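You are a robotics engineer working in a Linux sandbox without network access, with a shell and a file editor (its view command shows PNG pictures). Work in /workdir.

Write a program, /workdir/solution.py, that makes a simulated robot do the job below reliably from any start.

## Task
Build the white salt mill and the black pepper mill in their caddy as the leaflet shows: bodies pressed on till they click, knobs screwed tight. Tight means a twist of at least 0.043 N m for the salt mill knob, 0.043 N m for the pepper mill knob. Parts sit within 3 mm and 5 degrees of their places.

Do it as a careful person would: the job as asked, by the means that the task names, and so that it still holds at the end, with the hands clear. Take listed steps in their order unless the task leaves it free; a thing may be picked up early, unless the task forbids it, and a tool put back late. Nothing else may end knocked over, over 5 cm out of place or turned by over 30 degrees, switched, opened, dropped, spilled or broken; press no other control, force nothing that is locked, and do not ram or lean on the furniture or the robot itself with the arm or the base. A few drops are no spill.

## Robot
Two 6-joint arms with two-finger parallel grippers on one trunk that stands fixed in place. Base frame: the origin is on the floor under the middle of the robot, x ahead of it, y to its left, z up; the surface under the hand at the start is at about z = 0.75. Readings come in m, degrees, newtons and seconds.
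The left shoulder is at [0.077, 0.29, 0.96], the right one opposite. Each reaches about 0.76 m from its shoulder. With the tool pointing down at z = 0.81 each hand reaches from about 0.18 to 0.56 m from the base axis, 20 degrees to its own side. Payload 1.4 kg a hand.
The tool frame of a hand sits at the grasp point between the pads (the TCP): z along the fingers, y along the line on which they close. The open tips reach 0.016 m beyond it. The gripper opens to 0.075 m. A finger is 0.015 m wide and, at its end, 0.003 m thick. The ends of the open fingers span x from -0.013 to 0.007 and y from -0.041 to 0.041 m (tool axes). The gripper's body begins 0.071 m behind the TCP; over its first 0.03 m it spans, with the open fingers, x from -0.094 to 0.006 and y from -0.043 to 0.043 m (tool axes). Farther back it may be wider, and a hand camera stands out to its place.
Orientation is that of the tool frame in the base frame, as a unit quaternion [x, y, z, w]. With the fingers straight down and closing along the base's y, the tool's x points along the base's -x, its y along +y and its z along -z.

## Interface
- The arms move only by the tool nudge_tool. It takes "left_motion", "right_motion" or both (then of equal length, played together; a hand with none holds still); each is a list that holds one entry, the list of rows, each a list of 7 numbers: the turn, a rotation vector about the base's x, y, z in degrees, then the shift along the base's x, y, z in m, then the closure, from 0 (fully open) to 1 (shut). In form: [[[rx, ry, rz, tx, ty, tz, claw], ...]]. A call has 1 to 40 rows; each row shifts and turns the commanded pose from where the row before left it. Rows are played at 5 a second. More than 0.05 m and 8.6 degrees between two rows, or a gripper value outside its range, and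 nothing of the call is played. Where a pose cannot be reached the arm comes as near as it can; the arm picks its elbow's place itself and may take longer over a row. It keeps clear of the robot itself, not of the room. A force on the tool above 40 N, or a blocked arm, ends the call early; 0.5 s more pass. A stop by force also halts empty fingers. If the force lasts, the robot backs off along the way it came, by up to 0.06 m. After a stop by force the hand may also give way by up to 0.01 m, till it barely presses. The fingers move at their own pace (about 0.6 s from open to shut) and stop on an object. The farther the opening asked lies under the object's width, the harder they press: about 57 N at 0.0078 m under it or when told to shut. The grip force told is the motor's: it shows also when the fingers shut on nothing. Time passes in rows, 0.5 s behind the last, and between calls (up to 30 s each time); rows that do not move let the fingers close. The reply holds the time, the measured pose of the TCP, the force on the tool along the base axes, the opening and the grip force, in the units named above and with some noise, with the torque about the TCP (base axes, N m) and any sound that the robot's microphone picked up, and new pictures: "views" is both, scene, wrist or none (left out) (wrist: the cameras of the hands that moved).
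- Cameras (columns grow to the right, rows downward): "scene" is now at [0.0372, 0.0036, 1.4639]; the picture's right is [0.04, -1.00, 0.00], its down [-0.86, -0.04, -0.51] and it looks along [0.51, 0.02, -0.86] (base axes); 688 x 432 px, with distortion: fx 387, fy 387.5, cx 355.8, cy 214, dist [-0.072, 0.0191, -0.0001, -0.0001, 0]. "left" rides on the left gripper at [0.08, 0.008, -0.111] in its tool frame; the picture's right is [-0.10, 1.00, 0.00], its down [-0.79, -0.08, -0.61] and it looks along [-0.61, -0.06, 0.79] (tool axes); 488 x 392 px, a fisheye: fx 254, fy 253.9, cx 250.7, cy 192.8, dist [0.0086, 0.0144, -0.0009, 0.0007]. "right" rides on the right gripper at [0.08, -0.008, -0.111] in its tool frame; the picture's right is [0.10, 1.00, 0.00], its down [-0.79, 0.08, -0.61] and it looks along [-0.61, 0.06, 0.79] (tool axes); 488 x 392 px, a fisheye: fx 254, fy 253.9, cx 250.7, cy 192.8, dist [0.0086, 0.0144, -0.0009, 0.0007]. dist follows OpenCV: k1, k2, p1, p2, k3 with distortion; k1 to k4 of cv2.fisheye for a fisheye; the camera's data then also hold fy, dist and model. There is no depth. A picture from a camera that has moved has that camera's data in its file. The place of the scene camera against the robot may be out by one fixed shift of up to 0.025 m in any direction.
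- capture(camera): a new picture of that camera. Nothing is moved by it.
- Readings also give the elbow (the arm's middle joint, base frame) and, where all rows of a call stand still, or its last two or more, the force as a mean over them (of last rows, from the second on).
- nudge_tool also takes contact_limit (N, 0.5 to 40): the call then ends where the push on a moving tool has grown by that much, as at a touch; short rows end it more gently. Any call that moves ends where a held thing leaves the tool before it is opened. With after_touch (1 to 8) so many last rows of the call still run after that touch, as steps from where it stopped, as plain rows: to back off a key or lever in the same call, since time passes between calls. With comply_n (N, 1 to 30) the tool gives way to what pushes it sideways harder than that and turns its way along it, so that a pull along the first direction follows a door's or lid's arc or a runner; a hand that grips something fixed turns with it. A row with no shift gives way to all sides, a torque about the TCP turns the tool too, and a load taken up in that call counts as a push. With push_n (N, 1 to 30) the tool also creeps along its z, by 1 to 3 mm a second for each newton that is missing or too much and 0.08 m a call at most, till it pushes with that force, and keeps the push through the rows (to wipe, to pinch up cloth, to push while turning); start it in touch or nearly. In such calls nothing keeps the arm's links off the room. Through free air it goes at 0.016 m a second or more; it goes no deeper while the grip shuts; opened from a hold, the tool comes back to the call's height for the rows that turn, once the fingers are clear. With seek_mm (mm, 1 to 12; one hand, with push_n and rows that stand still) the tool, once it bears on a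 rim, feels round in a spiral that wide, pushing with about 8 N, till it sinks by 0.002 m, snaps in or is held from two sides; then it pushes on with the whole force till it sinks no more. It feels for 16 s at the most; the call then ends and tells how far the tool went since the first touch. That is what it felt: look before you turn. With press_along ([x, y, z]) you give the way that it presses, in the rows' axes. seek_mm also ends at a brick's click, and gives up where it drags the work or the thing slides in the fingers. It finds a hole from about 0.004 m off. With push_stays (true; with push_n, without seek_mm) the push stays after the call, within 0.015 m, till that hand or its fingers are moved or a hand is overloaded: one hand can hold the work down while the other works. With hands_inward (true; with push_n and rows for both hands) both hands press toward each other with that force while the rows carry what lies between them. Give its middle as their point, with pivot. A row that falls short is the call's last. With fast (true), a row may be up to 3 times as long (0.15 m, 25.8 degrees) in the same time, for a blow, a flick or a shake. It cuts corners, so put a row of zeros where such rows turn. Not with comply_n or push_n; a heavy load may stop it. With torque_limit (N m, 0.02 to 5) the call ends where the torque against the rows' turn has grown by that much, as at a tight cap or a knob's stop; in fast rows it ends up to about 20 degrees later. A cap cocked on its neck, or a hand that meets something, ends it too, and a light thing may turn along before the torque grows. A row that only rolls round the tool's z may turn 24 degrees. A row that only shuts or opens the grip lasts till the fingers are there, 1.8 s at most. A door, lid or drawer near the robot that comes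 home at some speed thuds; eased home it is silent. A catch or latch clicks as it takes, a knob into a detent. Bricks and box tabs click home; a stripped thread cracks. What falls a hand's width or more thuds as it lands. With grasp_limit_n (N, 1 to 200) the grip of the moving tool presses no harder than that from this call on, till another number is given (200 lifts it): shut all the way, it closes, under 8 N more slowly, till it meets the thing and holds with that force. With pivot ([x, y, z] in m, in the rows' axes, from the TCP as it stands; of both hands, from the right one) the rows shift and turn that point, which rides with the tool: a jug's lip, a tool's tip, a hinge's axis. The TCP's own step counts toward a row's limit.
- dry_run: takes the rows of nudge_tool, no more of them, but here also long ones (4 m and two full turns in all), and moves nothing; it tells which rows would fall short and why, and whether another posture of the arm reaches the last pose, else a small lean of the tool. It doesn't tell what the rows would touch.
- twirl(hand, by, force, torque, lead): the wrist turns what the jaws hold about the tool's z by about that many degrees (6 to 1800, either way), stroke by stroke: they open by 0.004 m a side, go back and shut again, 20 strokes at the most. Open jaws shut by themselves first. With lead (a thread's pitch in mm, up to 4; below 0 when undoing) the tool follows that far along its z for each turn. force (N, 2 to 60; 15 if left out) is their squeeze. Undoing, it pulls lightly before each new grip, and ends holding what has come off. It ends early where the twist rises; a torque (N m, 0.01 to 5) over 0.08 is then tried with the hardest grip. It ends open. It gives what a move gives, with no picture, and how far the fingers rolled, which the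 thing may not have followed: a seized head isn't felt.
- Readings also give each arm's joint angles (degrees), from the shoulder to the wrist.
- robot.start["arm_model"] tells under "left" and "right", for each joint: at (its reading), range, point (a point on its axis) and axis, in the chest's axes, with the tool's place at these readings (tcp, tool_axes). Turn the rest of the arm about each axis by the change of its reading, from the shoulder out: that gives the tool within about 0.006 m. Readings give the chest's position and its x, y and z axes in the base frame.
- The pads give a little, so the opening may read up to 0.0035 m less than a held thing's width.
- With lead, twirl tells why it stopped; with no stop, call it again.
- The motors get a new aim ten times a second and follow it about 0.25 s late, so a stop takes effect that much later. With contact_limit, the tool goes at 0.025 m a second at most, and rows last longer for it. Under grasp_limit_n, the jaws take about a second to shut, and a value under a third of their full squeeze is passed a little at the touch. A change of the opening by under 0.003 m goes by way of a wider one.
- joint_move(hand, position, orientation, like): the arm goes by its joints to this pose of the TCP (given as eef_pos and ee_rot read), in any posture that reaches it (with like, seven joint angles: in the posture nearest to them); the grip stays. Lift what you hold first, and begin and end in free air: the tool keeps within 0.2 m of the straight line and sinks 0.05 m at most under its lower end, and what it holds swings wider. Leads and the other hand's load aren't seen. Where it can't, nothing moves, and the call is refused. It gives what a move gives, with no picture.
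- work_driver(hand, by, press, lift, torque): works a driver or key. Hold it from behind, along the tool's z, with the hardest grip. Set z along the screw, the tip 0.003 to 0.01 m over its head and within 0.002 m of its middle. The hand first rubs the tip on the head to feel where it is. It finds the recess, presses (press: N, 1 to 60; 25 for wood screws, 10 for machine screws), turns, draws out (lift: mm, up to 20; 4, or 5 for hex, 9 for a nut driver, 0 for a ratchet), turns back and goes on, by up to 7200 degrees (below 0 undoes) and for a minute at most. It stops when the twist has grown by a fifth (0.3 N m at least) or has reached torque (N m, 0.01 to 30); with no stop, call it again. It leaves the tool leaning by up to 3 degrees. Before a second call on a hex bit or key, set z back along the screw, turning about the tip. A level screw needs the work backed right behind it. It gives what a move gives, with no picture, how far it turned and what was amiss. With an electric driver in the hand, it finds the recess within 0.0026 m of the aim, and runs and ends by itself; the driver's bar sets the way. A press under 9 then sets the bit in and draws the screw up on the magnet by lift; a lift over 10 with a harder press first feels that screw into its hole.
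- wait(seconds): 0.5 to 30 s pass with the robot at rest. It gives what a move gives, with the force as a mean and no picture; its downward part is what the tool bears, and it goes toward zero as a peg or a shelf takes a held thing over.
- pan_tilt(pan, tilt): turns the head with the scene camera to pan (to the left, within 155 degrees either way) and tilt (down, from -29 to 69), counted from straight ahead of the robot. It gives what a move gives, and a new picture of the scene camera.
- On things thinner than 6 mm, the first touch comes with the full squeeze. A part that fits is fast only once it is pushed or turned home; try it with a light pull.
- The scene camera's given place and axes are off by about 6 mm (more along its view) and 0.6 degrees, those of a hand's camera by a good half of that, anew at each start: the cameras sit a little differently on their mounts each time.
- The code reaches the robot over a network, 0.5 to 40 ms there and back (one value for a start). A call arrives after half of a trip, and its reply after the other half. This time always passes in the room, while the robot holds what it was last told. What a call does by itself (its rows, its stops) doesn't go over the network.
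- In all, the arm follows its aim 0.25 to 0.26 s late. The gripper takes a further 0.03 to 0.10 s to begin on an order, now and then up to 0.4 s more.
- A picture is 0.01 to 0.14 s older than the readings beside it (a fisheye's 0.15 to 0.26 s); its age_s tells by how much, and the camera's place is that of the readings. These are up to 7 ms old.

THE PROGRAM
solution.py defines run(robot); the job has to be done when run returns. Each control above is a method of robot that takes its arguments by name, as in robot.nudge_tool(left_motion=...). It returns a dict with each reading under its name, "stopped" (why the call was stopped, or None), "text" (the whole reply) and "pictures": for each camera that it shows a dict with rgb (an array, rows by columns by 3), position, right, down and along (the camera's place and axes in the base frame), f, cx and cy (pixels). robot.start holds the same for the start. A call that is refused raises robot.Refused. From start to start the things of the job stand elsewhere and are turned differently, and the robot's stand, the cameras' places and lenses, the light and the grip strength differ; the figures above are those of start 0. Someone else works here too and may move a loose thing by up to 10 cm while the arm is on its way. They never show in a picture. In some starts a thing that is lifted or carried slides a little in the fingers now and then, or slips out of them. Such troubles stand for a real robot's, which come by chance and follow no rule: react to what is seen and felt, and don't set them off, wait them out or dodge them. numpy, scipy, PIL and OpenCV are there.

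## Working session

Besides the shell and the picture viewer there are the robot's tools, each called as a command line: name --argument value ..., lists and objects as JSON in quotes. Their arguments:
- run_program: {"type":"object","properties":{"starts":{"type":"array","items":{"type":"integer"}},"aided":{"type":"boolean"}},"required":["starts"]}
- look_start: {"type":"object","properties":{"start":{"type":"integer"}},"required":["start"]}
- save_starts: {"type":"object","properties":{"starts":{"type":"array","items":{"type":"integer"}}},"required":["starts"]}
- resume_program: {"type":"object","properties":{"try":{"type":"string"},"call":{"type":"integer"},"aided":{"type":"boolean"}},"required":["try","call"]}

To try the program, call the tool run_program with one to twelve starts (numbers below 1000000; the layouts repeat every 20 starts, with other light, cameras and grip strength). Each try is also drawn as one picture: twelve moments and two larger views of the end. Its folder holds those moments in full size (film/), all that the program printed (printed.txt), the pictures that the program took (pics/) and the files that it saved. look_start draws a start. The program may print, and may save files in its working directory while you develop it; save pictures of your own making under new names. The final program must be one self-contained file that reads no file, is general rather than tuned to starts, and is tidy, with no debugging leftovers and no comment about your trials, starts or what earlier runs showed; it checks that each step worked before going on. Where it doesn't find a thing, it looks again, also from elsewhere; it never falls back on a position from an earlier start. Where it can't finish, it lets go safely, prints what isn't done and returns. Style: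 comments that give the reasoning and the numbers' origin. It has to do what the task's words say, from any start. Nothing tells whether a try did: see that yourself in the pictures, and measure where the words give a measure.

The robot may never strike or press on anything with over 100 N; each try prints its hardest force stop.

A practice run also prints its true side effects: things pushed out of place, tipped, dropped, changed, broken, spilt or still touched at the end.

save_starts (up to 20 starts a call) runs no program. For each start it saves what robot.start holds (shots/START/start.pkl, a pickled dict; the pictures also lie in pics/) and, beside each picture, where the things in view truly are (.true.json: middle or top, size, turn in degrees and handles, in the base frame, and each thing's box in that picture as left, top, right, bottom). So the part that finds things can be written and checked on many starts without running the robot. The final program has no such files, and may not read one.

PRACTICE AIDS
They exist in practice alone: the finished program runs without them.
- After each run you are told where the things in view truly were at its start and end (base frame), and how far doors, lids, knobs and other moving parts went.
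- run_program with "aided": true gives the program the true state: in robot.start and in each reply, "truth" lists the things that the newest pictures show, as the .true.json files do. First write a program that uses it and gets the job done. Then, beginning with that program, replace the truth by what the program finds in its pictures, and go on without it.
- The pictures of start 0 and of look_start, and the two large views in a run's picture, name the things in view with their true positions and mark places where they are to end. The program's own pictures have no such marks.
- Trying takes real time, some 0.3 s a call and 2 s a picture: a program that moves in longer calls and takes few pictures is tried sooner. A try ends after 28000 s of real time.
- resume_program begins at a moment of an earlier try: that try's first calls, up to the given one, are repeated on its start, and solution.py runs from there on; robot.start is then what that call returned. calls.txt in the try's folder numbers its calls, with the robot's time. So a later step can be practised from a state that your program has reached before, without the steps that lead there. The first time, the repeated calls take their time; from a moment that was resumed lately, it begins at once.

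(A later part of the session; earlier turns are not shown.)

```bash
cd /workdir && cat src/p1_kin.py src/p2_shapes.py
```

```text
from collections import Counter, namedtuple
from functools import lru_cache
from itertools import product

import cv2
import numpy as np
from scipy.interpolate import PchipInterpolator
from scipy.spatial.transform import Rotation

MM, DEG = 0.001, np.pi / 180
UP = np.array([0.0, 0.0, 1.0])
TABLE = 0.75
SIDE = {"left": 1.0, "right": -1.0}


# ---------------------------------------------------------------- geometry

def unit(v):
    return v / np.maximum(np.linalg.norm(v, axis=-1, keepdims=True), 1e-12)


def skew(v):
    return np.array([[0, -v[2], v[1]], [v[2], 0, -v[0]], [-v[1], v[0], 0]])


def turn(vector):
    """Rotation matrix of a rotation vector."""
    return cv2.Rodrigues(np.array(vector, float))[0]


def turn_vector(R):
    return Rotation.from_matrix(R).as_rotvec()


def turn_onto(a, b):
    """The least rotation that lays the unit vector a on b."""
    axis = np.cross(a, b)
    return turn(unit(axis) * np.arctan2(np.linalg.norm(axis), a @ b))


def rx(a):
    return turn([a, 0, 0])


def ry(a):
    return turn([0, a, 0])


def rz(a):
    return turn([0, 0, a])


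def placed(cloud, p, R):
    """A cloud of points at one pose or at each of an array of poses."""
    return cloud @ np.swapaxes(R, -1, -2) + p[..., None, :]


def wrap(angle, period=2 * np.pi):
    return (angle + period / 2) % period - period / 2


# ---------------------------------------------------------------- the arm's chain

# Link lengths and joint ranges are those of robot.start["arm_model"]. Joint vectors here hold
# the six moving joints: swing, shoulder, elbow, wrist pitch, wrist yaw and roll.
UPPER_ARM, FOREARM, WRIST, HAND, CRANK = 0.264, (0.245, 0.06), 0.074, 0.1663, 0.044
LOWEST = np.array([-148, -88, -88, -178, -88, -118]) * DEG
HIGHEST = np.array([148, 118, 85, -2, 88, 118]) * DEG
DOWN = np.diag([-1.0, 1.0, -1.0])


def shoulder(side):
    return np.array([0.06, 0.3 * side, 0.96])


def attitude(heading, lean):
    """Tool axes with the fingers down, their tips swung toward the heading by lean."""
    return rz(heading) @ ry(-lean) @ DOWN


def forward(side, q):
    """TCP, tool axes, and a point on and the direction of each joint's axis."""
    swing = rz(q[0])
    upper, fore, wrist = (swing @ ry(a) for a in np.cumsum(q[1:4]))
    hand = wrist @ rx(q[4])
    links = [shoulder(side), swing[:, 0] * 0.02, upper[:, 2] * UPPER_ARM,
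             fore @ [FOREARM[0], 0, FOREARM[1]], -wrist[:, 2] * WRIST, np.zeros(3)]
    points = np.cumsum(links, axis=0)
    axes = np.array([UP, swing[:, 1], swing[:, 1], swing[:, 1], wrist[:, 0], hand[:, 2]])
    R = hand @ rz(q[5]) @ DOWN
    return points[5] + R @ [CRANK, 0, HAND], R, points, axes


def inverse(side, p, R):
    """Joint angles (elbow up) for a pose, or for arrays of poses; NaN beyond reach."""
    w = p - CRANK * R[..., 0] - HAND * R[..., 2] - shoulder(side)
    swing = np.arctan2(w[..., 1], w[..., 0])
    c, s = np.cos(swing)[..., None], np.sin(swing)[..., None]
    M = R @ DOWN
    ahead, across = c * M[..., 0, :] + s * M[..., 1, :], c * M[..., 1, :] - s * M[..., 0, :]
    pitch = np.arctan2(ahead[..., 2], M[..., 2, 2])
    u = np.hypot(w[..., 0], w[..., 1]) - 0.02 + WRIST * np.sin(pitch)
    v = w[..., 2] + WRIST * np.cos(pitch)
    fore = np.hypot(*FOREARM)
    c = (u * u + v * v - UPPER_ARM ** 2 - fore ** 2) / (2 * UPPER_ARM * fore)
    bend = np.arccos(np.where(np.abs(c) < 1, c, np.nan))
    lift = np.arctan2(u, v) - np.arctan2(fore * np.sin(bend), UPPER_ARM + fore * c)
    elbow = bend - np.arctan2(*FOREARM)
    return np.stack([swing, lift, elbow, pitch - lift - elbow, -np.arcsin(np.clip(across[..., 2], -1, 1)),
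                     np.arctan2(across[..., 0], across[..., 1])], axis=-1)


def leeway(q):
    """How far the joints are from their stops; a nearly straight elbow counts as a stop."""
    room = np.minimum(q - np.maximum(LOWEST, [-9, -9, -64 * DEG, -9, -9, -9]), HIGHEST - q).min(axis=-1)
    return np.nan_to_num(room, nan=-1.0)


def weight_torques(p, R, points, axes):
    """Torque of gravity on each joint (N m), with rough link masses: only its trend matters."""
    middles = np.array([*((points[1:4] + points[2:5]) / 2), points[4] + R @ [0, 0, 0.03],
                        points[4] + R @ [0.01, 0, 0.08]])
    pull = -9.81 * np.array([1.4, 1.0, 0.45, 0.35, 0.7])[:, None] * UP
    moments = np.einsum("jkx,jx->jk", np.cross(middles - points[:, None], pull), axes)
    return np.triu(moments, -1).sum(axis=1)


# ---------------------------------------------------------------- shapes

ANGLES = np.linspace(0, 2 * np.pi, 128, endpoint=False)
OUTWARD = np.c_[np.cos(ANGLES), np.sin(ANGLES), 0 * ANGLES]
ROUND = np.cross(UP, OUTWARD)


def circle(radius, z, centre=(0, 0), hole=False):
    """Rows of edge points: place, direction along the edge, direction out of the material."""
    return np.c_[OUTWARD * radius + [*centre, z], ROUND, -OUTWARD if hole else OUTWARD]


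def line(a, b, out):
    n = max(2, int(np.linalg.norm(b - a) / MM))
    return np.c_[a + (b - a) * ((np.arange(n) + 0.5) / n)[:, None], np.tile(np.r_[unit(b - a), out], (n, 1))]


class Turned:
    """A turned part, from (radius, height) points in mm: smooth walls, sharp rims and its bore."""

    def __init__(self, walls, rims=(), holes=(), bore=((0, 0),)):
        self.walls = []
        for wall in walls:
            wall = np.array(wall) * MM
            along = np.r_[0, np.cumsum(np.linalg.norm(np.diff(wall, axis=0), axis=1))]
            curve = PchipInterpolator(along, wall)
            s = np.linspace(0, along[-1], max(3, int(along[-1] / (0.7 * MM))))
            self.walls.append(np.c_[curve(s), unit(curve(s, 1))[:, ::-1] * [1, -1]])
        self.profile, self.bore = np.vstack(self.walls)[:, :2], np.array(bore) * MM
        self.radius, self.height = self.profile.max(axis=0)
        self.rims = [circle(r * MM, z * MM) for r, z in rims] + [circle(r * MM, z * MM, hole=True) for r, z in holes]
        self.cloud = np.unique(np.vstack(self.pieces()), axis=0)

    def pieces(self, least=0.0):
        """Convex slices about 11 mm thick, none thinner than the radius least."""
        cuts = [wall[np.linspace(0, len(wall) - 1, len(wall) // 16 + 2).astype(int), :2] for wall in self.walls]
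        return [np.vstack([OUTWARD[::8] * max(r, least) + UP * z for r, z in pair])
                for wall in cuts for pair in zip(wall, wall[1:])]

    def radius_at(self, z):
        return np.interp(z, self.profile[:, 1], self.profile[:, 0])

    def inside(self, X, skin=0.2 * MM):
        r, z = np.hypot(X[..., 0], X[..., 1]), X[..., 2]
        bore = np.interp(z, self.bore[:, 1], self.bore[:, 0])
        return (z > skin) & (z < self.height - skin) & (r < self.radius_at(z) - skin) & (r > bore + skin)

    def edges(self, eye):
        """The rims, and the points where the line of sight from eye grazes a wall."""
        rows = list(self.rims)
        far, bearing = np.hypot(eye[0], eye[1]) + 1e-9, np.arctan2(eye[1], eye[0])
        for wall in self.walls:
            graze = wall[:, 0] - wall[:, 3] * (eye[2] - wall[:, 1]) / np.maximum(wall[:, 2], 1e-3)
            seen = np.abs(graze) < far
            spread = np.arccos(graze[seen] / far)
            gap = far * np.cos(ANGLES - bearing)[:, None] - graze
            j, i = np.nonzero(gap[:, :-1] * gap[:, 1:] < 0)
            share = (gap[j, i] / (gap[j, i] - gap[j, i + 1]))[:, None]
            w = np.vstack([wall[seen], wall[seen], wall[i] * (1 - share) + wall[i + 1] * share])
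            a = np.r_[bearing + spread, bearing - spread, ANGLES[j]]
            out = np.c_[np.cos(a), np.sin(a), 0 * a]
            X, normal = out * w[:, :1] + UP * w[:, 1:2], out * w[:, 2:3] + UP * w[:, 3:4]
            rows.append(np.c_[X, unit(np.cross(normal, eye - X)), normal])
        return np.vstack(rows)


class Slab:
    """A block with round wells that stands on low pads, in mm."""

    def __init__(self, size, pads=0, wells=(), well_radius=0, well_depth=0):
        self.half, self.height = np.array(size[:2]) * MM / 2, size[2] * MM
        self.radius = np.hypot(*self.half)
        self.wells = np.reshape(wells, (-1, 2)) * MM
        self.well_radius, self.floor = well_radius * MM, self.height - well_depth * MM
        corners = [np.r_[self.half * k, 0] for k in ((1, 1), (-1, 1), (-1, -1), (1, -1))]
        low, top, rows = UP * pads * MM, UP * self.height, []
        self.cloud = np.array([corner + z for corner in corners for z in (low, top)])
        for a, b in zip(corners, corners[1:] + corners[:1]):
            rows += [line(a + low, b + low, unit(a + b)), line(a + top, b + top, unit(a + b)), line(a + low, a + top, unit(a))]
        self.rows = np.vstack(rows + [circle(self.well_radius, self.height, w, hole=True) for w in self.wells])

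    def pieces(self, least=0.0):
        return [self.cloud]

    def inside(self, X, skin=0.2 * MM):
        solid = (np.abs(X[..., :2]) < self.half - skin).all(-1) & (X[..., 2] > skin) & (X[..., 2] < self.height - skin)
        for well in self.wells:
            solid &= (np.linalg.norm(X[..., :2] - well, axis=-1) > self.well_radius + skin) | (X[..., 2] < self.floor)
        return solid

    def edges(self, eye):
        return self.rows


# The kit's sizes, as its outlines in the hands' pictures give them.
SHAPES = {
    "foot": Turned([[(26.1, 1), (26.1, 11.9)], [(19, 11.9), (19, 16.3), (18, 19)]],
                   [(26.1, 1), (26.1, 11.9), (18, 19), (8.1, 14)], [(14.9, 19), (4.9, 14)], [(0, 13.3), (14.9, 13.4)]),
    "ring": Turned([[(13.9, 0), (13.9, 3.8)], [(18.5, 3.8), (18.5, 13.9)]],
                   [(13.9, 0), (18.5, 3.8), (18.5, 13.9)], [(11.6, 13.9)], [(11.6, 0)]),
    "knob": Turned([[(9.5, 0), (9.9, 4), (9.9, 10), (8.7, 14), (8.2, 14.9)], [(8.2, 14.9), (1, 17.2)]],
                   [(9.5, 0), (8.2, 14.9)]),
    "spring": Turned([[(6.15, 0), (6.15, 15.4)]], [(6.15, 0), (6.15, 15.4)]),
    "head": Turned([[(13.6, 0), (13.6, 6)], [(23.4, 7.8), (23.6, 9), (24, 15), (23.15, 22), (20.2, 28.2)],
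                    [(20.2, 28.2), (14, 32), (8, 34)]], [(13.6, 0), (23.4, 7.8), (20.2, 28.2)]),
    "body": Turned([[(26, 0), (26, 10), (25, 18), (22.65, 27), (21.1, 36), (20.2, 50), (21, 63), (23.1, 76), (23.1, 88)]],
                   [(26, 0), (23.1, 88)], [(14.65, 88)], [(14.65, 0)]),
    "shaft": Turned([[(3.6, 0), (3.6, 10)], [(11.2, 10.1), (6.6, 23.8)], [(2.95, 23.8), (2.95, 122)], [(2.3, 122), (2.3, 133.7)]],
                    [(11.2, 10.1), (6.6, 23.8), (2.3, 133.7)]),
    "caddy": Slab((168, 83.6, 17.8), 1.8, [(-43, 4), (43, 4)], 27.7, 7.4),
    "holder": Slab((110, 48, 11.1)),
}

# For each part, in the leaflet's order, in mm: the height of its lower end over the foot's when
# it is home, and when it is first lined up (all from the ring on pass the shaft's tip); the
# height of the fingertips on it; and its width there. Then the grip's force in N.
Part = namedtuple("Part", "seat high grip width force")
PARTS = {kind: Part(*np.array(sizes[:4]) * MM, sizes[4]) for kind, sizes in {
    "foot": (0, 35, 6.5, 52, 30), "shaft": (4.6, 45, 58, 5, 60), "ring": (15.5, 152, 6.5, 37, 30),
    "spring": (28.6, 154, 5, 12.5, 15), "body": (12, 152, 66, 46, 50), "head": (94.3, 158, 8.5, 48, 40),
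    "knob": (128.5, 158, 4.5, 19.5, 25)}.items()}
TIP = PARTS["shaft"].seat + SHAPES["shaft"].height

# A finger's outline as its own camera sees it, from the back edge round the tip to the outer
# edge: tool x, distance outward from the pad, tool z, in mm.
FINGER = np.array([(-32.3, 0, -21.6), (-6.5, 0, 14.1), (5.5, 0, 14.7), (6.8, 2.2, 13.6), (7.5, 6.6, -14.3),
                   (9.6, 20.6, -53.8)]) * MM
FINGER_ROOT = np.array([(-60, 0, -62), (10, 0, -66), (10, 23, -64), (10, 23, -72), (-60, 23, -72)]) * MM


def finger_points(outline, opening, side):
    return (outline + [0, opening / 2, 0]) * [1, side, 1]


class Fingers:
    """The edges of both fingers in the tool frame."""

    def __init__(self, opening):
        rows = []
        for side in (-1, 1):
            corners = finger_points(FINGER, opening, side)
            rows += [line(a, b, unit(a + b - 2 * corners.mean(axis=0))) for a, b in zip(corners, corners[1:])]
        self.rows = np.vstack(rows)

    def edges(self, eye):
        return self.rows


def box(x0, x1, y0, y1, z0, z1, gap):
    """Points about gap apart on the faces of a box given in mm."""
    X = np.stack(np.meshgrid(*(np.linspace(a, b, int((b - a) / gap) + 2)
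                               for a, b in ((x0, x1), (y0, y1), (z0, z1)))), axis=-1).reshape(-1, 3)
    return X[((X == X.min(axis=0)) | (X == X.max(axis=0))).any(axis=1)] * MM


def hand_pieces(opening):
    """The hand as convex sets of points in the tool frame: fingers, body, motor and camera."""
    slices = [box(np.interp(-z, (-15, 74), (-7, -70)), 8, 0, np.interp(-z, (-15, 14, 54, 74), (3, 7, 21, 23)), z, z, 11)
              for z in (15, 9, 2, -6, -14, -24, -34, -44, -54, -64, -74)]
    fingers = [finger_points(np.vstack(pair), opening, side) for pair in zip(slices, slices[1:]) for side in (-1, 1)]
    return fingers + [box(-94, 8, -43, 43, -101, -71, 13), box(-74, -14, -30, 30, -205, -110, 22),
                      box(66, 96, -22, 22, -135, -102, 16), box(10, 66, -8, 8, -150, -120, 20)]


@lru_cache(64)
def hand_cloud(opening):
    return np.unique(np.vstack(hand_pieces(opening)), axis=0)
```

```bash
cd /workdir && cat src/p3_view.py src/p4_arm.py
```

```text
# ---------------------------------------------------------------- what is believed

class Belief:
    """A Kalman filter's state: small corrections to every uncertain quantity, and their covariance."""

    def __init__(self):
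        self.x, self.P = np.zeros(0), np.zeros((0, 0))

    def add(self, spread):
        n = len(spread)
        self.x, self.P = np.pad(self.x, (0, n)), np.pad(self.P, (0, n))
        block = slice(len(self.x) - n, len(self.x))
        self.forget(block, spread)
        return block

    def forget(self, block, spread):
        self.x[block] = self.P[block, :] = self.P[:, block] = 0
        self.loosen(block, spread)

    def loosen(self, block, spread):
        self.P[block, block] += np.diag(np.square(spread))

    def confirm(self, A):
        """A measurement A @ state, with unit noise, came out as expected."""
        AP = A @ self.P
        self.P -= AP.T @ np.linalg.solve(AP @ A.T + np.eye(len(A)), AP)

    def fade(self, block, kept, spread):
        self.x[block] *= kept
        self.P[block, :] *= kept
        self.P[:, block] *= kept
        self.loosen(block, spread * np.sqrt(1 - kept ** 2))


def spread(shift, tilt):
    """Standard deviations of a pose, from mm and degrees (one number or three of each)."""
    return np.r_[np.ones(3) * shift * MM, np.ones(3) * tilt * DEG]


class Frame:
    """An uncertain pose that rides on a parent frame, or on the room where that is None."""

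    def __init__(self, belief, parent=None, p=np.zeros(3), R=np.eye(3), doubt=np.zeros(6)):
        self.belief, self.block = belief, belief.add(doubt)
        self.parent, self.p, self.R = parent, np.array(p, float), R

    def attach(self, parent, p, R, doubt):
        self.parent, self.p, self.R = parent, np.array(p, float), R
        self.belief.forget(self.block, doubt)

    def local(self):
        x = self.belief.x[self.block]
        return self.p + x[:3], turn(x[3:]) @ self.R

    def pose(self):
        p, R = self.local()
        if self.parent is None:
            return p, R
        origin, axes = self.parent.pose()
        return origin + axes @ p, axes @ R

    def twists(self):
        """The frame's shift and turn about the room's origin for a unit of each state."""
        if self.parent is None:
            G, axes = np.zeros((6, len(self.belief.x))), np.eye(3)
        else:
            G, axes = self.parent.twists(), self.parent.pose()[1]
        G[:, self.block] = np.block([[axes, skew(self.pose()[0]) @ axes], [0 * axes, axes]])
        return G


class Thing(Frame):
    def __init__(self, belief, kind, mill=None):
        super().__init__(belief)
        self.kind, self.mill, self.shape = kind, mill, SHAPES.get(kind)
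        self.name = f"{mill} {kind}" if mill else kind
        self.found = self.home = False
        # The glossy black parts mirror the table at their edges, and so look this much smaller.
        self.gloss = 0.22 * (mill == "pepper" and kind in ("body", "head", "knob"))

    def attach(self, parent, p, R, doubt):
        super().attach(parent, p, R, doubt)
        self.found = True

    def carriers(self):
        """This thing, and the things that it stands on."""
        return [self, *self.parent.carriers()] if isinstance(self.parent, Thing) else [self]

    def known(self):
        return all(t.found for t in self.carriers())

    def pieces(self, least=0.0):
        return [placed(X, *self.pose()) for X in self.shape.pieces(least)]


# ---------------------------------------------------------------- pictures

class View:
    """A picture with its lens; the camera's pose is a Frame, so it follows the belief."""

    def __init__(self, picture, camera):
        self.camera, self.fisheye = camera, picture["model"] == "fisheye"
        self.K = np.array([[picture["f"], 0, picture["cx"]], [0, picture["fy"], picture["cy"]], [0, 0, 1.0]])
        self.dist = np.array(picture["dist"], float)
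        self.rgb = picture["rgb"]
        self.image = cv2.GaussianBlur(self.rgb.astype(np.float32), (0, 0), 0.6)
        self.height, self.width = self.rgb.shape[:2]
        self.free = np.pad(np.ones((self.height - 8, self.width - 8), np.uint8), 4)
        if self.fisheye:
            v, u = np.ogrid[:self.height, :self.width]
            self.free[np.hypot(u - self.K[0, 2], v - self.K[1, 2]) > 1.06 * self.K[0, 0]] = 0
        self.responses = {}
        self.refresh()

    def refresh(self):
        self.p, self.R = self.camera.pose()

    def project(self, X):
        c, k = (np.reshape(X, (-1, 3)) - self.p) @ self.R, self.dist
        if self.fisheye:
            r = np.hypot(c[:, 0], c[:, 1]) + 1e-12
            angle = np.arctan2(r, c[:, 2])
            scale = angle * np.polyval([*k[::-1], 1], np.minimum(angle, 1.4) ** 2) / r
            x, y = c[:, 0] * scale, c[:, 1] * scale
        else:
            x, y = c[:, :2].T / np.maximum(c[:, 2], 0.01)
            r2 = np.minimum(x * x + y * y, 2.5)
            scale = np.polyval([k[4], k[1], k[0], 1], r2)
            x, y = (x * scale + 2 * k[2] * x * y + k[3] * (r2 + 2 * x * x),
                    y * scale + 2 * k[3] * x * y + k[2] * (r2 + 2 * y * y))
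        return np.c_[self.K[0, 0] * x + self.K[0, 2], self.K[1, 1] * y + self.K[1, 2]]

    def rays(self, uv):
        undistort = cv2.fisheye.undistortPoints if self.fisheye else cv2.undistortPoints
        xy = undistort(np.array(uv, float).reshape(-1, 1, 2), self.K, self.dist).reshape(-1, 2)
        return unit(np.c_[xy, np.ones(len(xy))] @ self.R.T)

    def on_plane(self, uv, z):
        d = self.rays(uv)
        return self.p + d * ((z - self.p[2]) / np.minimum(d[:, 2], -1e-3))[:, None]

    def flow(self, X):
        """Pixels moved for a unit twist of the points: an array points x 2 x 6."""
        uv = self.project(X)
        g = np.stack([self.project(X + step) - uv for step in np.eye(3) * 1e-5], axis=2) * 1e5
        return np.concatenate([g, np.cross(X[:, None], g)], axis=2)

    def at(self, image, uv):
        u = np.clip(uv[..., 0] + 0.5, 0, self.width - 1).astype(int)
        return image[np.clip(uv[..., 1] + 0.5, 0, self.height - 1).astype(int), u]

    def sample(self, uv):
        uv = uv.astype(np.float32)
        return cv2.remap(self.image, uv[..., 0], uv[..., 1], cv2.INTER_CUBIC, borderMode=cv2.BORDER_REPLICATE)

    def cover(self, X, margin):
        """Mark the outline of the points X, and margin pixels round it, as not to be used."""
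        if ((X - self.p) @ self.R[:, 2]).max() > 0:
            hull = cv2.convexHull(np.clip(self.project(X), -4000, 4000).round().astype(np.int32))
            cv2.fillConvexPoly(self.free, hull, 0)
            cv2.polylines(self.free, [hull], True, 0, 2 * margin + 1)

    def response(self, slack):
        """For eight directions, how clearly an edge runs that way within slack pixels."""
        if slack not in self.responses:
            gx, gy = (cv2.Sobel(self.image, -1, k, 1 - k, scale=1 / 8) for k in (1, 0))
            xx, xy, yy = ((a * b).sum(axis=2) for a, b in ((gx, gx), (gx, gy), (gy, gy)))
            disc = cv2.getStructuringElement(cv2.MORPH_ELLIPSE, (2 * slack + 1,) * 2)
            maps, faint = [], 3 + 0.045 * self.image.mean(axis=2)
            for a in np.arange(8) * np.pi / 8:
                c, s = float(np.cos(a)), float(np.sin(a))
                share = (xx * c * c + 2 * xy * c * s + yy * s * s) / (xx + yy + faint ** 2)
                maps.append(cv2.GaussianBlur(cv2.dilate(share * share * self.free, disc), (0, 0), 0.3 + slack / 2))
            self.responses[slack] = np.stack(maps)
        return self.responses[slack]

    def edge_score(self, uv, normals, slack):
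        """The response at outline points; points that can't be seen get a middling value."""
        u = np.clip(uv[..., 0] + 0.5, 0, self.width - 1).astype(np.int32)
        v = np.clip(uv[..., 1] + 0.5, 0, self.height - 1).astype(np.int32)
        way = np.round(np.arctan2(normals[:, 1], normals[:, 0]) * 8 / np.pi).astype(int) % 8
        return np.where(self.free[v, u], self.response(slack)[way, v, u], 0.2)

    def steps(self, uv, normals, reach):
        """Offset along the normals to the most likely colour step, and that step's strength."""
        s = np.arange(-np.ceil(2 * reach) - 3, np.ceil(2 * reach) + 4) / 2
        colours = self.sample(uv[:, None] + s[:, None] * normals[:, None])
        slope = np.linalg.norm(colours[:, 2:] - colours[:, :-2], axis=2)
        s, middle = s[2:-2], slope[:, 1:-1]
        peak = (middle >= slope[:, :-2]) & (middle > slope[:, 2:])
        merit = peak * np.sqrt(middle) * np.exp(-0.5 * (s / (0.8 * reach)) ** 2)
        i, j = np.arange(len(uv)), merit.argmax(axis=1)
        a, b, c = slope[i, j], slope[i, j + 1], slope[i, j + 2]
        strength = b * peak[i, j] / (4 + 0.08 * colours[i, j + 2].mean(axis=1))
        return s[j] + 0.25 * np.clip((a - c) / np.minimum(a - 2 * b + c, -1e-6), -1, 1), strength


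def hidden(X, eye, solids):
    """Which points lie behind one of the solids, given as (shape, place, axes)."""
    out = np.zeros(len(X), bool)
    far = np.linalg.norm(eye - X, axis=1)
    way = (eye - X) / far[:, None]
    for shape, p, R in solids:
        x, e = (X - p) @ R, way @ R
        a = e[:, 0] ** 2 + e[:, 1] ** 2 + 1e-12
        b = (x[:, 0] * e[:, 0] + x[:, 1] * e[:, 1]) / a
        half = np.sqrt(np.maximum(b * b - (x[:, 0] ** 2 + x[:, 1] ** 2 - shape.radius ** 2) / a, 0))
        ends = np.sort(np.c_[-x[:, 2], shape.height - x[:, 2]] / (e[:, 2:] + 1e-9), axis=1)
        first = np.maximum(np.maximum(-b - half, ends[:, 0]), 0.5 * MM)
        last = np.minimum(np.minimum(half - b, ends[:, 1]), far)
        k = np.nonzero((last > first) & ~out)[0]
        if len(k):
            s = first[k, None] + (last - first)[k, None] * np.linspace(0, 1, 28) ** 1.5
            out[k] = shape.inside(x[k, None] + s[..., None] * e[k, None]).any(axis=1)
    return out


def outline(view, shape, p, R, solids, gap=2.0):
    """The visible edge points of a shape, about gap pixels apart: in its own frame, and their
    outward normals in the picture."""
    rows = shape.edges((view.p - p) @ R)
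    X = rows[:, :3] @ R.T + p
    uv = view.project(X)
    k = np.nonzero(view.at(view.free, uv))[0]
    cell = np.floor(uv[k] / gap).astype(int)
    k = k[np.unique(cell[:, 0] * 4096 + cell[:, 1], return_index=True)[1]]
    if len(k):
        k = k[~hidden(X[k], view.p, solids)]
    along, out = (view.project(X[k] + rows[k, i:i + 3] @ R.T * 1e-5) - uv[k] for i in (3, 6))
    normals = unit(along[:, ::-1] * [-1, 1])
    return rows[k, :3], normals * np.where((normals * out).sum(axis=1) < 0, -1, 1)[:, None]


class Trace:
    """One thing's outline in one picture, and what it tells about their relative pose."""

    # What the edges can't tell, in pixels: a shift common to all of them, and a swelling by
    # blur and shadow.
    SCATTER, COMMON = 0.6, np.array([0.15, 0.15, 0.3])

    def __init__(self, view, thing, solids):
        self.view, self.thing = view, thing
        self.points, self.normals = outline(view, thing.shape, *thing.pose(), solids)
        self.support = 0.0

    def linearise(self):
        p, R = self.thing.pose()
        X = self.points @ R.T + p
        self.uv, self.flow = self.view.project(X), self.view.flow(X)
        self.G = self.thing.twists() - self.view.camera.twists()
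        self.J = np.einsum("ni,nij->nj", self.normals, self.flow)

    def doubt(self):
        """How many pixels the outline may lie from where it is expected."""
        C = self.G @ self.thing.belief.P @ self.G.T
        return np.sqrt(np.einsum("nij,jk,nik->n", self.flow, C, self.flow).mean())

    def measure(self, reach):
        self.reach = reach
        self.offsets, strength = self.view.steps(self.uv, self.normals, reach)
        self.offsets += self.thing.gloss
        self.clear = np.minimum(strength, 1) ** 2
        self.swell = 0.0

    def equations(self, change):
        """Rows A, y with A @ (change of the state) = y up to unit noise; stray edges count less."""
        miss = self.offsets - self.J @ (self.G @ change) - self.swell
        self.support = np.mean(np.sqrt(self.clear) * np.exp(-0.5 * (miss / 0.7) ** 2))
        scatter = self.SCATTER * max(1.0, self.reach / 2)
        weight = np.sqrt(self.clear / (1 + (miss / (0.3 * self.reach)) ** 2) ** 1.5) / scatter
        rows = np.c_[self.normals, np.ones(len(miss)), self.J, self.offsets] * weight[:, None]
        prior = np.pad(np.diag(1 / self.COMMON), ((0, 7), (0, 7)))
        T = np.linalg.qr(np.vstack([rows, prior]), mode="r")
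        self.swell = np.linalg.solve(T[:3, :3], T[:3, 9] - T[:3, 3:9] @ (self.G @ change))[2]
        return T[3:9, 3:9] @ self.G, T[3:9, 9]


def search(belief, view, traces, rng, count=2500):
    """Move the state to where the outlines lie best on the picture's edges, by trying many
    draws from its uncertainty and then, ever more finely, round the best of them."""
    G = np.vstack([t.G for t in traces])
    values, vectors = np.linalg.eigh(G @ belief.P @ G.T)
    kept = values > 1e-12
    to_state = belief.P @ G.T @ vectors[:, kept] / np.sqrt(values[kept])
    thin = max(1, sum(len(t.uv) for t in traces) // 250)
    uv, normals = (np.vstack([getattr(t, name)[::thin] for t in traces]) for name in ("uv", "normals"))
    moves = np.vstack([t.flow[::thin].reshape(-1, 6) @ t.G @ to_state for t in traces])
    _, sizes, modes = np.linalg.svd(moves / np.sqrt(len(uv)), full_matrices=False)
    modes, sizes = modes[sizes > 0.5], sizes[sizes > 0.5]
    moves = (moves @ modes.T).T.astype(np.float32)
    best, stride = np.zeros((1, len(sizes))), np.full(len(sizes), 1.3)
    for slack in (5, 3, 2, 1):
        if slack > 1 and sizes.max(initial=0) < 1.5 * slack:
            continue
        draws = best[rng.integers(len(best), size=count)] + stride * rng.standard_normal((count, len(sizes)))
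        draws = np.vstack([best, draws])
        places = uv.astype(np.float32) + (draws.astype(np.float32) @ moves).reshape(len(draws), -1, 2)
        merit = view.edge_score(places, normals, slack).mean(axis=1) - 0.002 * (draws ** 2).sum(axis=1)
        best, stride = draws[np.argsort(-merit)[:12]], np.minimum(0.6 * slack / sizes, 0.5)
        count = 700
    belief.x += to_state @ modes.T @ best[0]
    view.refresh()


def settle(belief, view, traces, prior, reaches):
    """Gauss-Newton steps of the state toward the edges, from the prior state; returns the
    covariance that would follow."""
    for reach in reaches:
        for trace in traces:
            trace.linearise()
            trace.measure(reach)
        change = np.zeros_like(prior)
        for _ in range(4):
            A, y = (np.concatenate(part) for part in zip(*(t.equations(change) for t in traces)))
            AP = A @ belief.P
            gain = np.linalg.solve(AP @ A.T + np.eye(len(y)), AP).T
            change = prior - belief.x + gain @ (y + A @ (belief.x - prior))
        belief.x += change
        view.refresh()
    P = belief.P - gain @ AP
    return (P + P.T) / 2


# ---------------------------------------------------------------- an arm

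class Arm:
    """One arm: where its tool truly is, given the readings, and how to bring it somewhere.

    The readings come from the motors. The true pose differs by an offset of each joint, a sag
    in proportion to its load, its play, and the seat of the arm's base; all are states of the
    belief, learnt from the hand's pictures. "drift" takes up the rest near the present posture.
    """

    # As the readings show: how far each joint trails its aim by friction (the shoulder the more,
    # the more it bears), how far it hangs, how exactly it comes to rest (it slips in jumps),
    # and its stiffness in N m a radian.
    FRICTION = np.array([0.2, 0.35, 0.4, 0.56, 0.42, 0.4]) * DEG
    BY_LOAD, HANG = np.array([0, 0.07, 0, 0, 0, 0]) * DEG, np.array([0, 0.15, 0, 0.1, 0.05, 0]) * DEG
    SCATTER = np.array([0.1, 0.17, 0.25, 0.17, 0.13, 0.13]) * DEG
    STIFFNESS = np.array([80, 80, 80, 10, 10, 10])
    DRIFT = np.array([0.07, 0.08, 0.1, 0.12, 0.12, 0.12]) * DEG

    def __init__(self, belief, name, reply):
        self.belief, self.name, self.side = belief, name, SIDE[name]
        self.base = Frame(belief, None, shoulder(self.side), np.eye(3), spread(10, np.array([0.3, 1.0, 0.2])))
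        self.offset = belief.add(np.full(6, 2.0 * DEG))
        self.sag = belief.add(np.array([0, 0.2, 0.2, 0.8, 0.8, 0.3]) * DEG)
        self.play = belief.add(np.array([0.25, 0.05, 0.05, 0.1, 0.15, 0.15]) * DEG)
        self.drift = belief.add(self.DRIFT)
        # The camera's given place, and the given doubt of it.
        self.camera = Frame(belief, self, [0.0804, 0.008 * self.side, -0.1113],
                            rz((90 + 5.6 * self.side) * DEG) @ rx(-37.74 * DEG), spread(3, 0.3))
        self.fingers = Thing(belief, "fingers")
        self.fingers.attach(self, np.zeros(3), np.eye(3), np.zeros(6))
        self.q, self.flank, self.closure, self.held = None, np.zeros(6), 0.0, None
        self.resting = self.steadying = False
        self.trail, self.run, self.meant = np.zeros((2, 6)), np.zeros(6), np.zeros(6)
        self.read(reply)
        self.aim = self.read_pose

    def read(self, reply):
        """Take the readings: the joint angles are given to 0.1 degrees, the TCP more finely."""
        angles = np.array(reply[self.name + "_joint angles"])[[0, 1, 3, 4, 5, 6]]
        q = (angles - [0, 0, 90, 90, 90, 0]) * [-self.side, 1, 1, 1, self.side, self.side] * DEG
        self.read_pose = (np.array(reply[self.name + "_eef_pos"]),
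                          Rotation.from_quat(reply[self.name + "_ee_rot"]).as_matrix())
        p, R, points, axes = forward(self.side, q)
        weights = 0.06 * DEG / spread(0.1, 0.05)
        J = np.c_[np.cross(axes, p - points), axes].T * weights[:, None]
        miss = np.r_[self.read_pose[0] - p, turn_vector(self.read_pose[1] @ R.T)] * weights
        q += np.linalg.solve(J.T @ J + np.eye(6), J.T @ miss)
        if self.q is not None:
            moved = q - self.q
            self.flank = np.clip(self.flank + moved / (0.3 * DEG) * (np.abs(moved) > 0.08 * DEG), -1, 1)
            self.belief.fade(self.drift, np.exp(-np.linalg.norm(moved) / 0.35 - 0.01), self.DRIFT)
        self.q, self.loads = q, weight_torques(*forward(self.side, q))
        self.opening = reply[self.name + "_grip_width"]
        self.force = np.array(reply.get(self.name + "_mean force", reply[self.name + "_force"]))
        self.moment = np.array(reply[self.name + "_moment"])

    def bent(self, loads, flank):
        x = self.belief.x
        return x[self.offset] + x[self.sag] * loads + x[self.play] * flank + x[self.drift]

    def posture(self):
        return self.q + self.bent(self.loads, self.flank)

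    def chain(self, posture=None):
        p, R, points, axes = forward(self.side, self.posture() if posture is None else posture)
        origin, seat = self.base.pose()
        root = shoulder(self.side)
        return origin + seat @ (p - root), seat @ R, origin + (points - root) @ seat.T, axes @ seat.T

    def pose(self):
        return self.chain()[:2]

    def twists(self):
        _, _, points, axes = self.chain()
        J, G = np.c_[np.cross(points, axes), axes].T, self.base.twists()
        G[:, self.offset] = G[:, self.drift] = J
        G[:, self.sag], G[:, self.play] = J * self.loads, J * self.flank
        return G

    def grip(self):
        """The held part's pose in the tool frame, leaving out its turn about its own axis."""
        place, axes = self.held.local()
        return place, (turn_onto(DOWN @ axes[:, 2], UP) @ DOWN).T

    def posture_for(self, p, R):
        """The true joint angles for a true pose, or for arrays of poses."""
        origin, seat = self.base.pose()
        return inverse(self.side, (p - origin) @ seat + shoulder(self.side), seat.T @ R)

    def leeway(self, posture):
        """Both the true joints and their readings must keep off the stops."""
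        return np.minimum(leeway(posture), leeway(posture - self.bent(self.loads, self.flank)))

    def reading_for(self, posture):
        loads = weight_torques(*forward(self.side, posture))
        q = posture - self.bent(loads, self.flank)
        # A joint that turns back first crosses its play.
        return posture - self.bent(loads, np.clip(self.flank + (q - self.q) / (0.6 * DEG), -1, 1))

    def line(self, p, R, step=0.02):
        """Postures along the straight way from here to a pose, as far as the arm reaches."""
        p0, R0 = self.pose()
        swing = turn_vector(R @ R0.T)
        n = int(max(np.linalg.norm(p - p0) / step, np.linalg.norm(swing) / (6 * DEG))) + 1
        # The last steps are shorter, so that the arm doesn't overshoot.
        shares = np.r_[1:n, n - 0.4, n - 0.13, n] / n if step > 0.006 else np.r_[1:n + 1] / n
        path = np.array([self.posture_for(p0 + (p - p0) * k, turn(swing * k) @ R0) for k in shares])
        return path[np.cumsum(self.leeway(path) < min(-3 * DEG, self.leeway(self.posture()))) == 0]

    def arc(self, point):
        """How a point of the tool frame moves for a radian of the shoulder."""
        origin, axes, points, hinges = self.chain()
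        return np.cross(hinges[1], origin + axes @ point - points[1])

    def trimmed(self, p, R, point, weights):
        """The posture nearest to a pose that a small move can be trusted to reach, or None if
        staying is as good. Each joint that moves adds its scatter, so few are moved. The miss
        (shift and turn) is taken at a point of the tool frame and multiplied by weights."""
        origin, axes, points, hinges = self.chain()
        J = weights @ np.c_[np.cross(hinges, origin + axes @ point - points), hinges].T
        miss = weights @ np.r_[p - origin + (R - axes) @ point, turn_vector(R @ axes.T)]
        best, least = None, miss @ miss
        for moved in list(product((0, 1), repeat=6))[1:]:
            step = np.linalg.solve((J * moved).T @ (J * moved) + np.eye(6) / (8 * DEG) ** 2, (J * moved).T @ miss)
            cost = np.sum((J @ step - miss) ** 2) + np.sum((J * moved * self.SCATTER) ** 2)
            if cost < least and self.leeway(self.posture() + step) > -3 * DEG:
                best, least = self.posture() + step, cost
        return best

    def friction(self):
        return self.FRICTION + self.BY_LOAD * np.abs(self.loads)

    def rows(self, path, push=0.0, point=np.zeros(3)):
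        """Rows for nudge_tool through postures. Each moving joint is aimed beyond its waypoint
        by its friction; a joint that has nowhere to go is aimed where it stands. For a downward
        push (N, one value or one for each posture) at a point of the tool frame, each joint is
        aimed farther by what it yields, so that the soft wrist doesn't turn it sideways."""
        rows, last, run = [], self.q, np.zeros(6)
        for posture, force in zip(path, np.broadcast_to(push, len(path))):
            q = self.reading_for(posture)
            moving = np.abs(q - last) > 0.07 * DEG
            step = moving * (q - last)
            run, last = step + run * (run * step >= 0), last + step
            p, R, points, axes = forward(self.side, q)
            friction = self.FRICTION + self.BY_LOAD * np.abs(weight_torques(p, R, points, axes))
            give = -force * np.cross(axes, p + R @ point - points)[:, 2] / self.STIFFNESS
            trail = self.trail[(run > 0).astype(int), range(6)]
            way = np.where(run != 0, np.sign(run), np.clip(give / (0.3 * DEG), -1, 1))
            rows += self.aim_at(q + way * (friction + trail) - self.HANG + give)
            self.run, self.meant = run, q
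        return rows

    def learn_trail(self):
        """After a move through free air: note how far the joints that ran stopped short."""
        k = np.nonzero(np.abs(self.run) > 1.5 * DEG)[0]
        short = np.sign(self.run) * np.clip(self.meant - self.q, -0.6 * DEG, 0.6 * DEG)
        self.trail[(self.run[k] > 0).astype(int), k] += 0.4 * short[k]
        self.trail = np.clip(self.trail, -0.6 * self.FRICTION, 1.2 * self.FRICTION)

    def aim_at(self, q):
        """Rows that bring the aim to these joint angles. The robot takes shifts to 0.1 mm, so
        they are rounded here, or the aim would wander unnoticed."""
        start, goal = inverse(self.side, *self.aim), np.clip(q, LOWEST + 0.3 * DEG, HIGHEST - 0.3 * DEG)
        start = self.q if np.isnan(start).any() else start
        for n in range(1 + int(np.abs(goal - start).max() / (12 * DEG)), 200):
            steps, (p, R) = [], self.aim
            for k in range(1, n + 1):
                place, axes = forward(self.side, start + (goal - start) * k / n)[:2]
                steps.append(np.r_[(turn_vector(axes @ R.T) / DEG).round(2), (place - p).round(4)])
                p, R = p + steps[-1][3:], turn(steps[-1][:3] * DEG) @ R
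            if (np.linalg.norm(np.reshape(steps, (-1, 2, 3)), axis=2) < [8.4, 0.048]).all():
                break
        self.aim = p, R
        return [[*map(float, step), self.closure] for step in steps]

    def lag(self):
        """How far the joints are from their aim, beyond what friction explains."""
        return np.nan_to_num(np.max(np.abs(inverse(self.side, *self.aim) - self.q) - self.friction()))

    def open_to(self, width):
        self.closure = float(np.clip(1 - width / 0.075, 0, 1))

    def ease(self):
        """Rows that take the strain off the joints, so that they neither creep nor spring."""
        return self.rows([self.posture()])

    def still(self, count):
        return [[0.0] * 6 + [self.closure]] * count

    def pieces(self, posture=None, opening=None):
        """The whole arm as convex sets of points in the room; its links are about 0.09 m thick."""
        p, R, points, _ = self.chain(posture)
        middles = np.vstack([np.linspace(a, b, 4, endpoint=False) for a, b in zip(points[1:4], points[2:5])] + [points[4]])
        balls = middles[:, None] + 0.047 * unit(box(-1, 1, -1, 1, -1, 1, 1))
        return [placed(X, p, R) for X in hand_pieces(opening or self.opening)] + [np.vstack(pair) for pair in zip(balls, balls[1:])]

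    def mask(self, view):
        """Leave the hand's own fingers, carriage and body out of its picture."""
        p, R = self.pose()
        for side in (-1, 1):
            corners = np.vstack([FINGER, FINGER_ROOT])
            view.cover(finger_points(corners, self.opening, side) @ R.T + p, 3)
        for y0, y1, x, z in ((-0.07, 0.07, 0.007, -0.069), (-0.04, 0.023, 0.009, -0.064)):
            ys = np.linspace(y0, y1, 9) if x < 0.01 else (np.linspace(y0, y1, 9) + self.opening / 2) * self.side
            view.cover(np.array([(x, y, depth) for y in ys for depth in (z, -0.16)]) @ R.T + p, 3)
```

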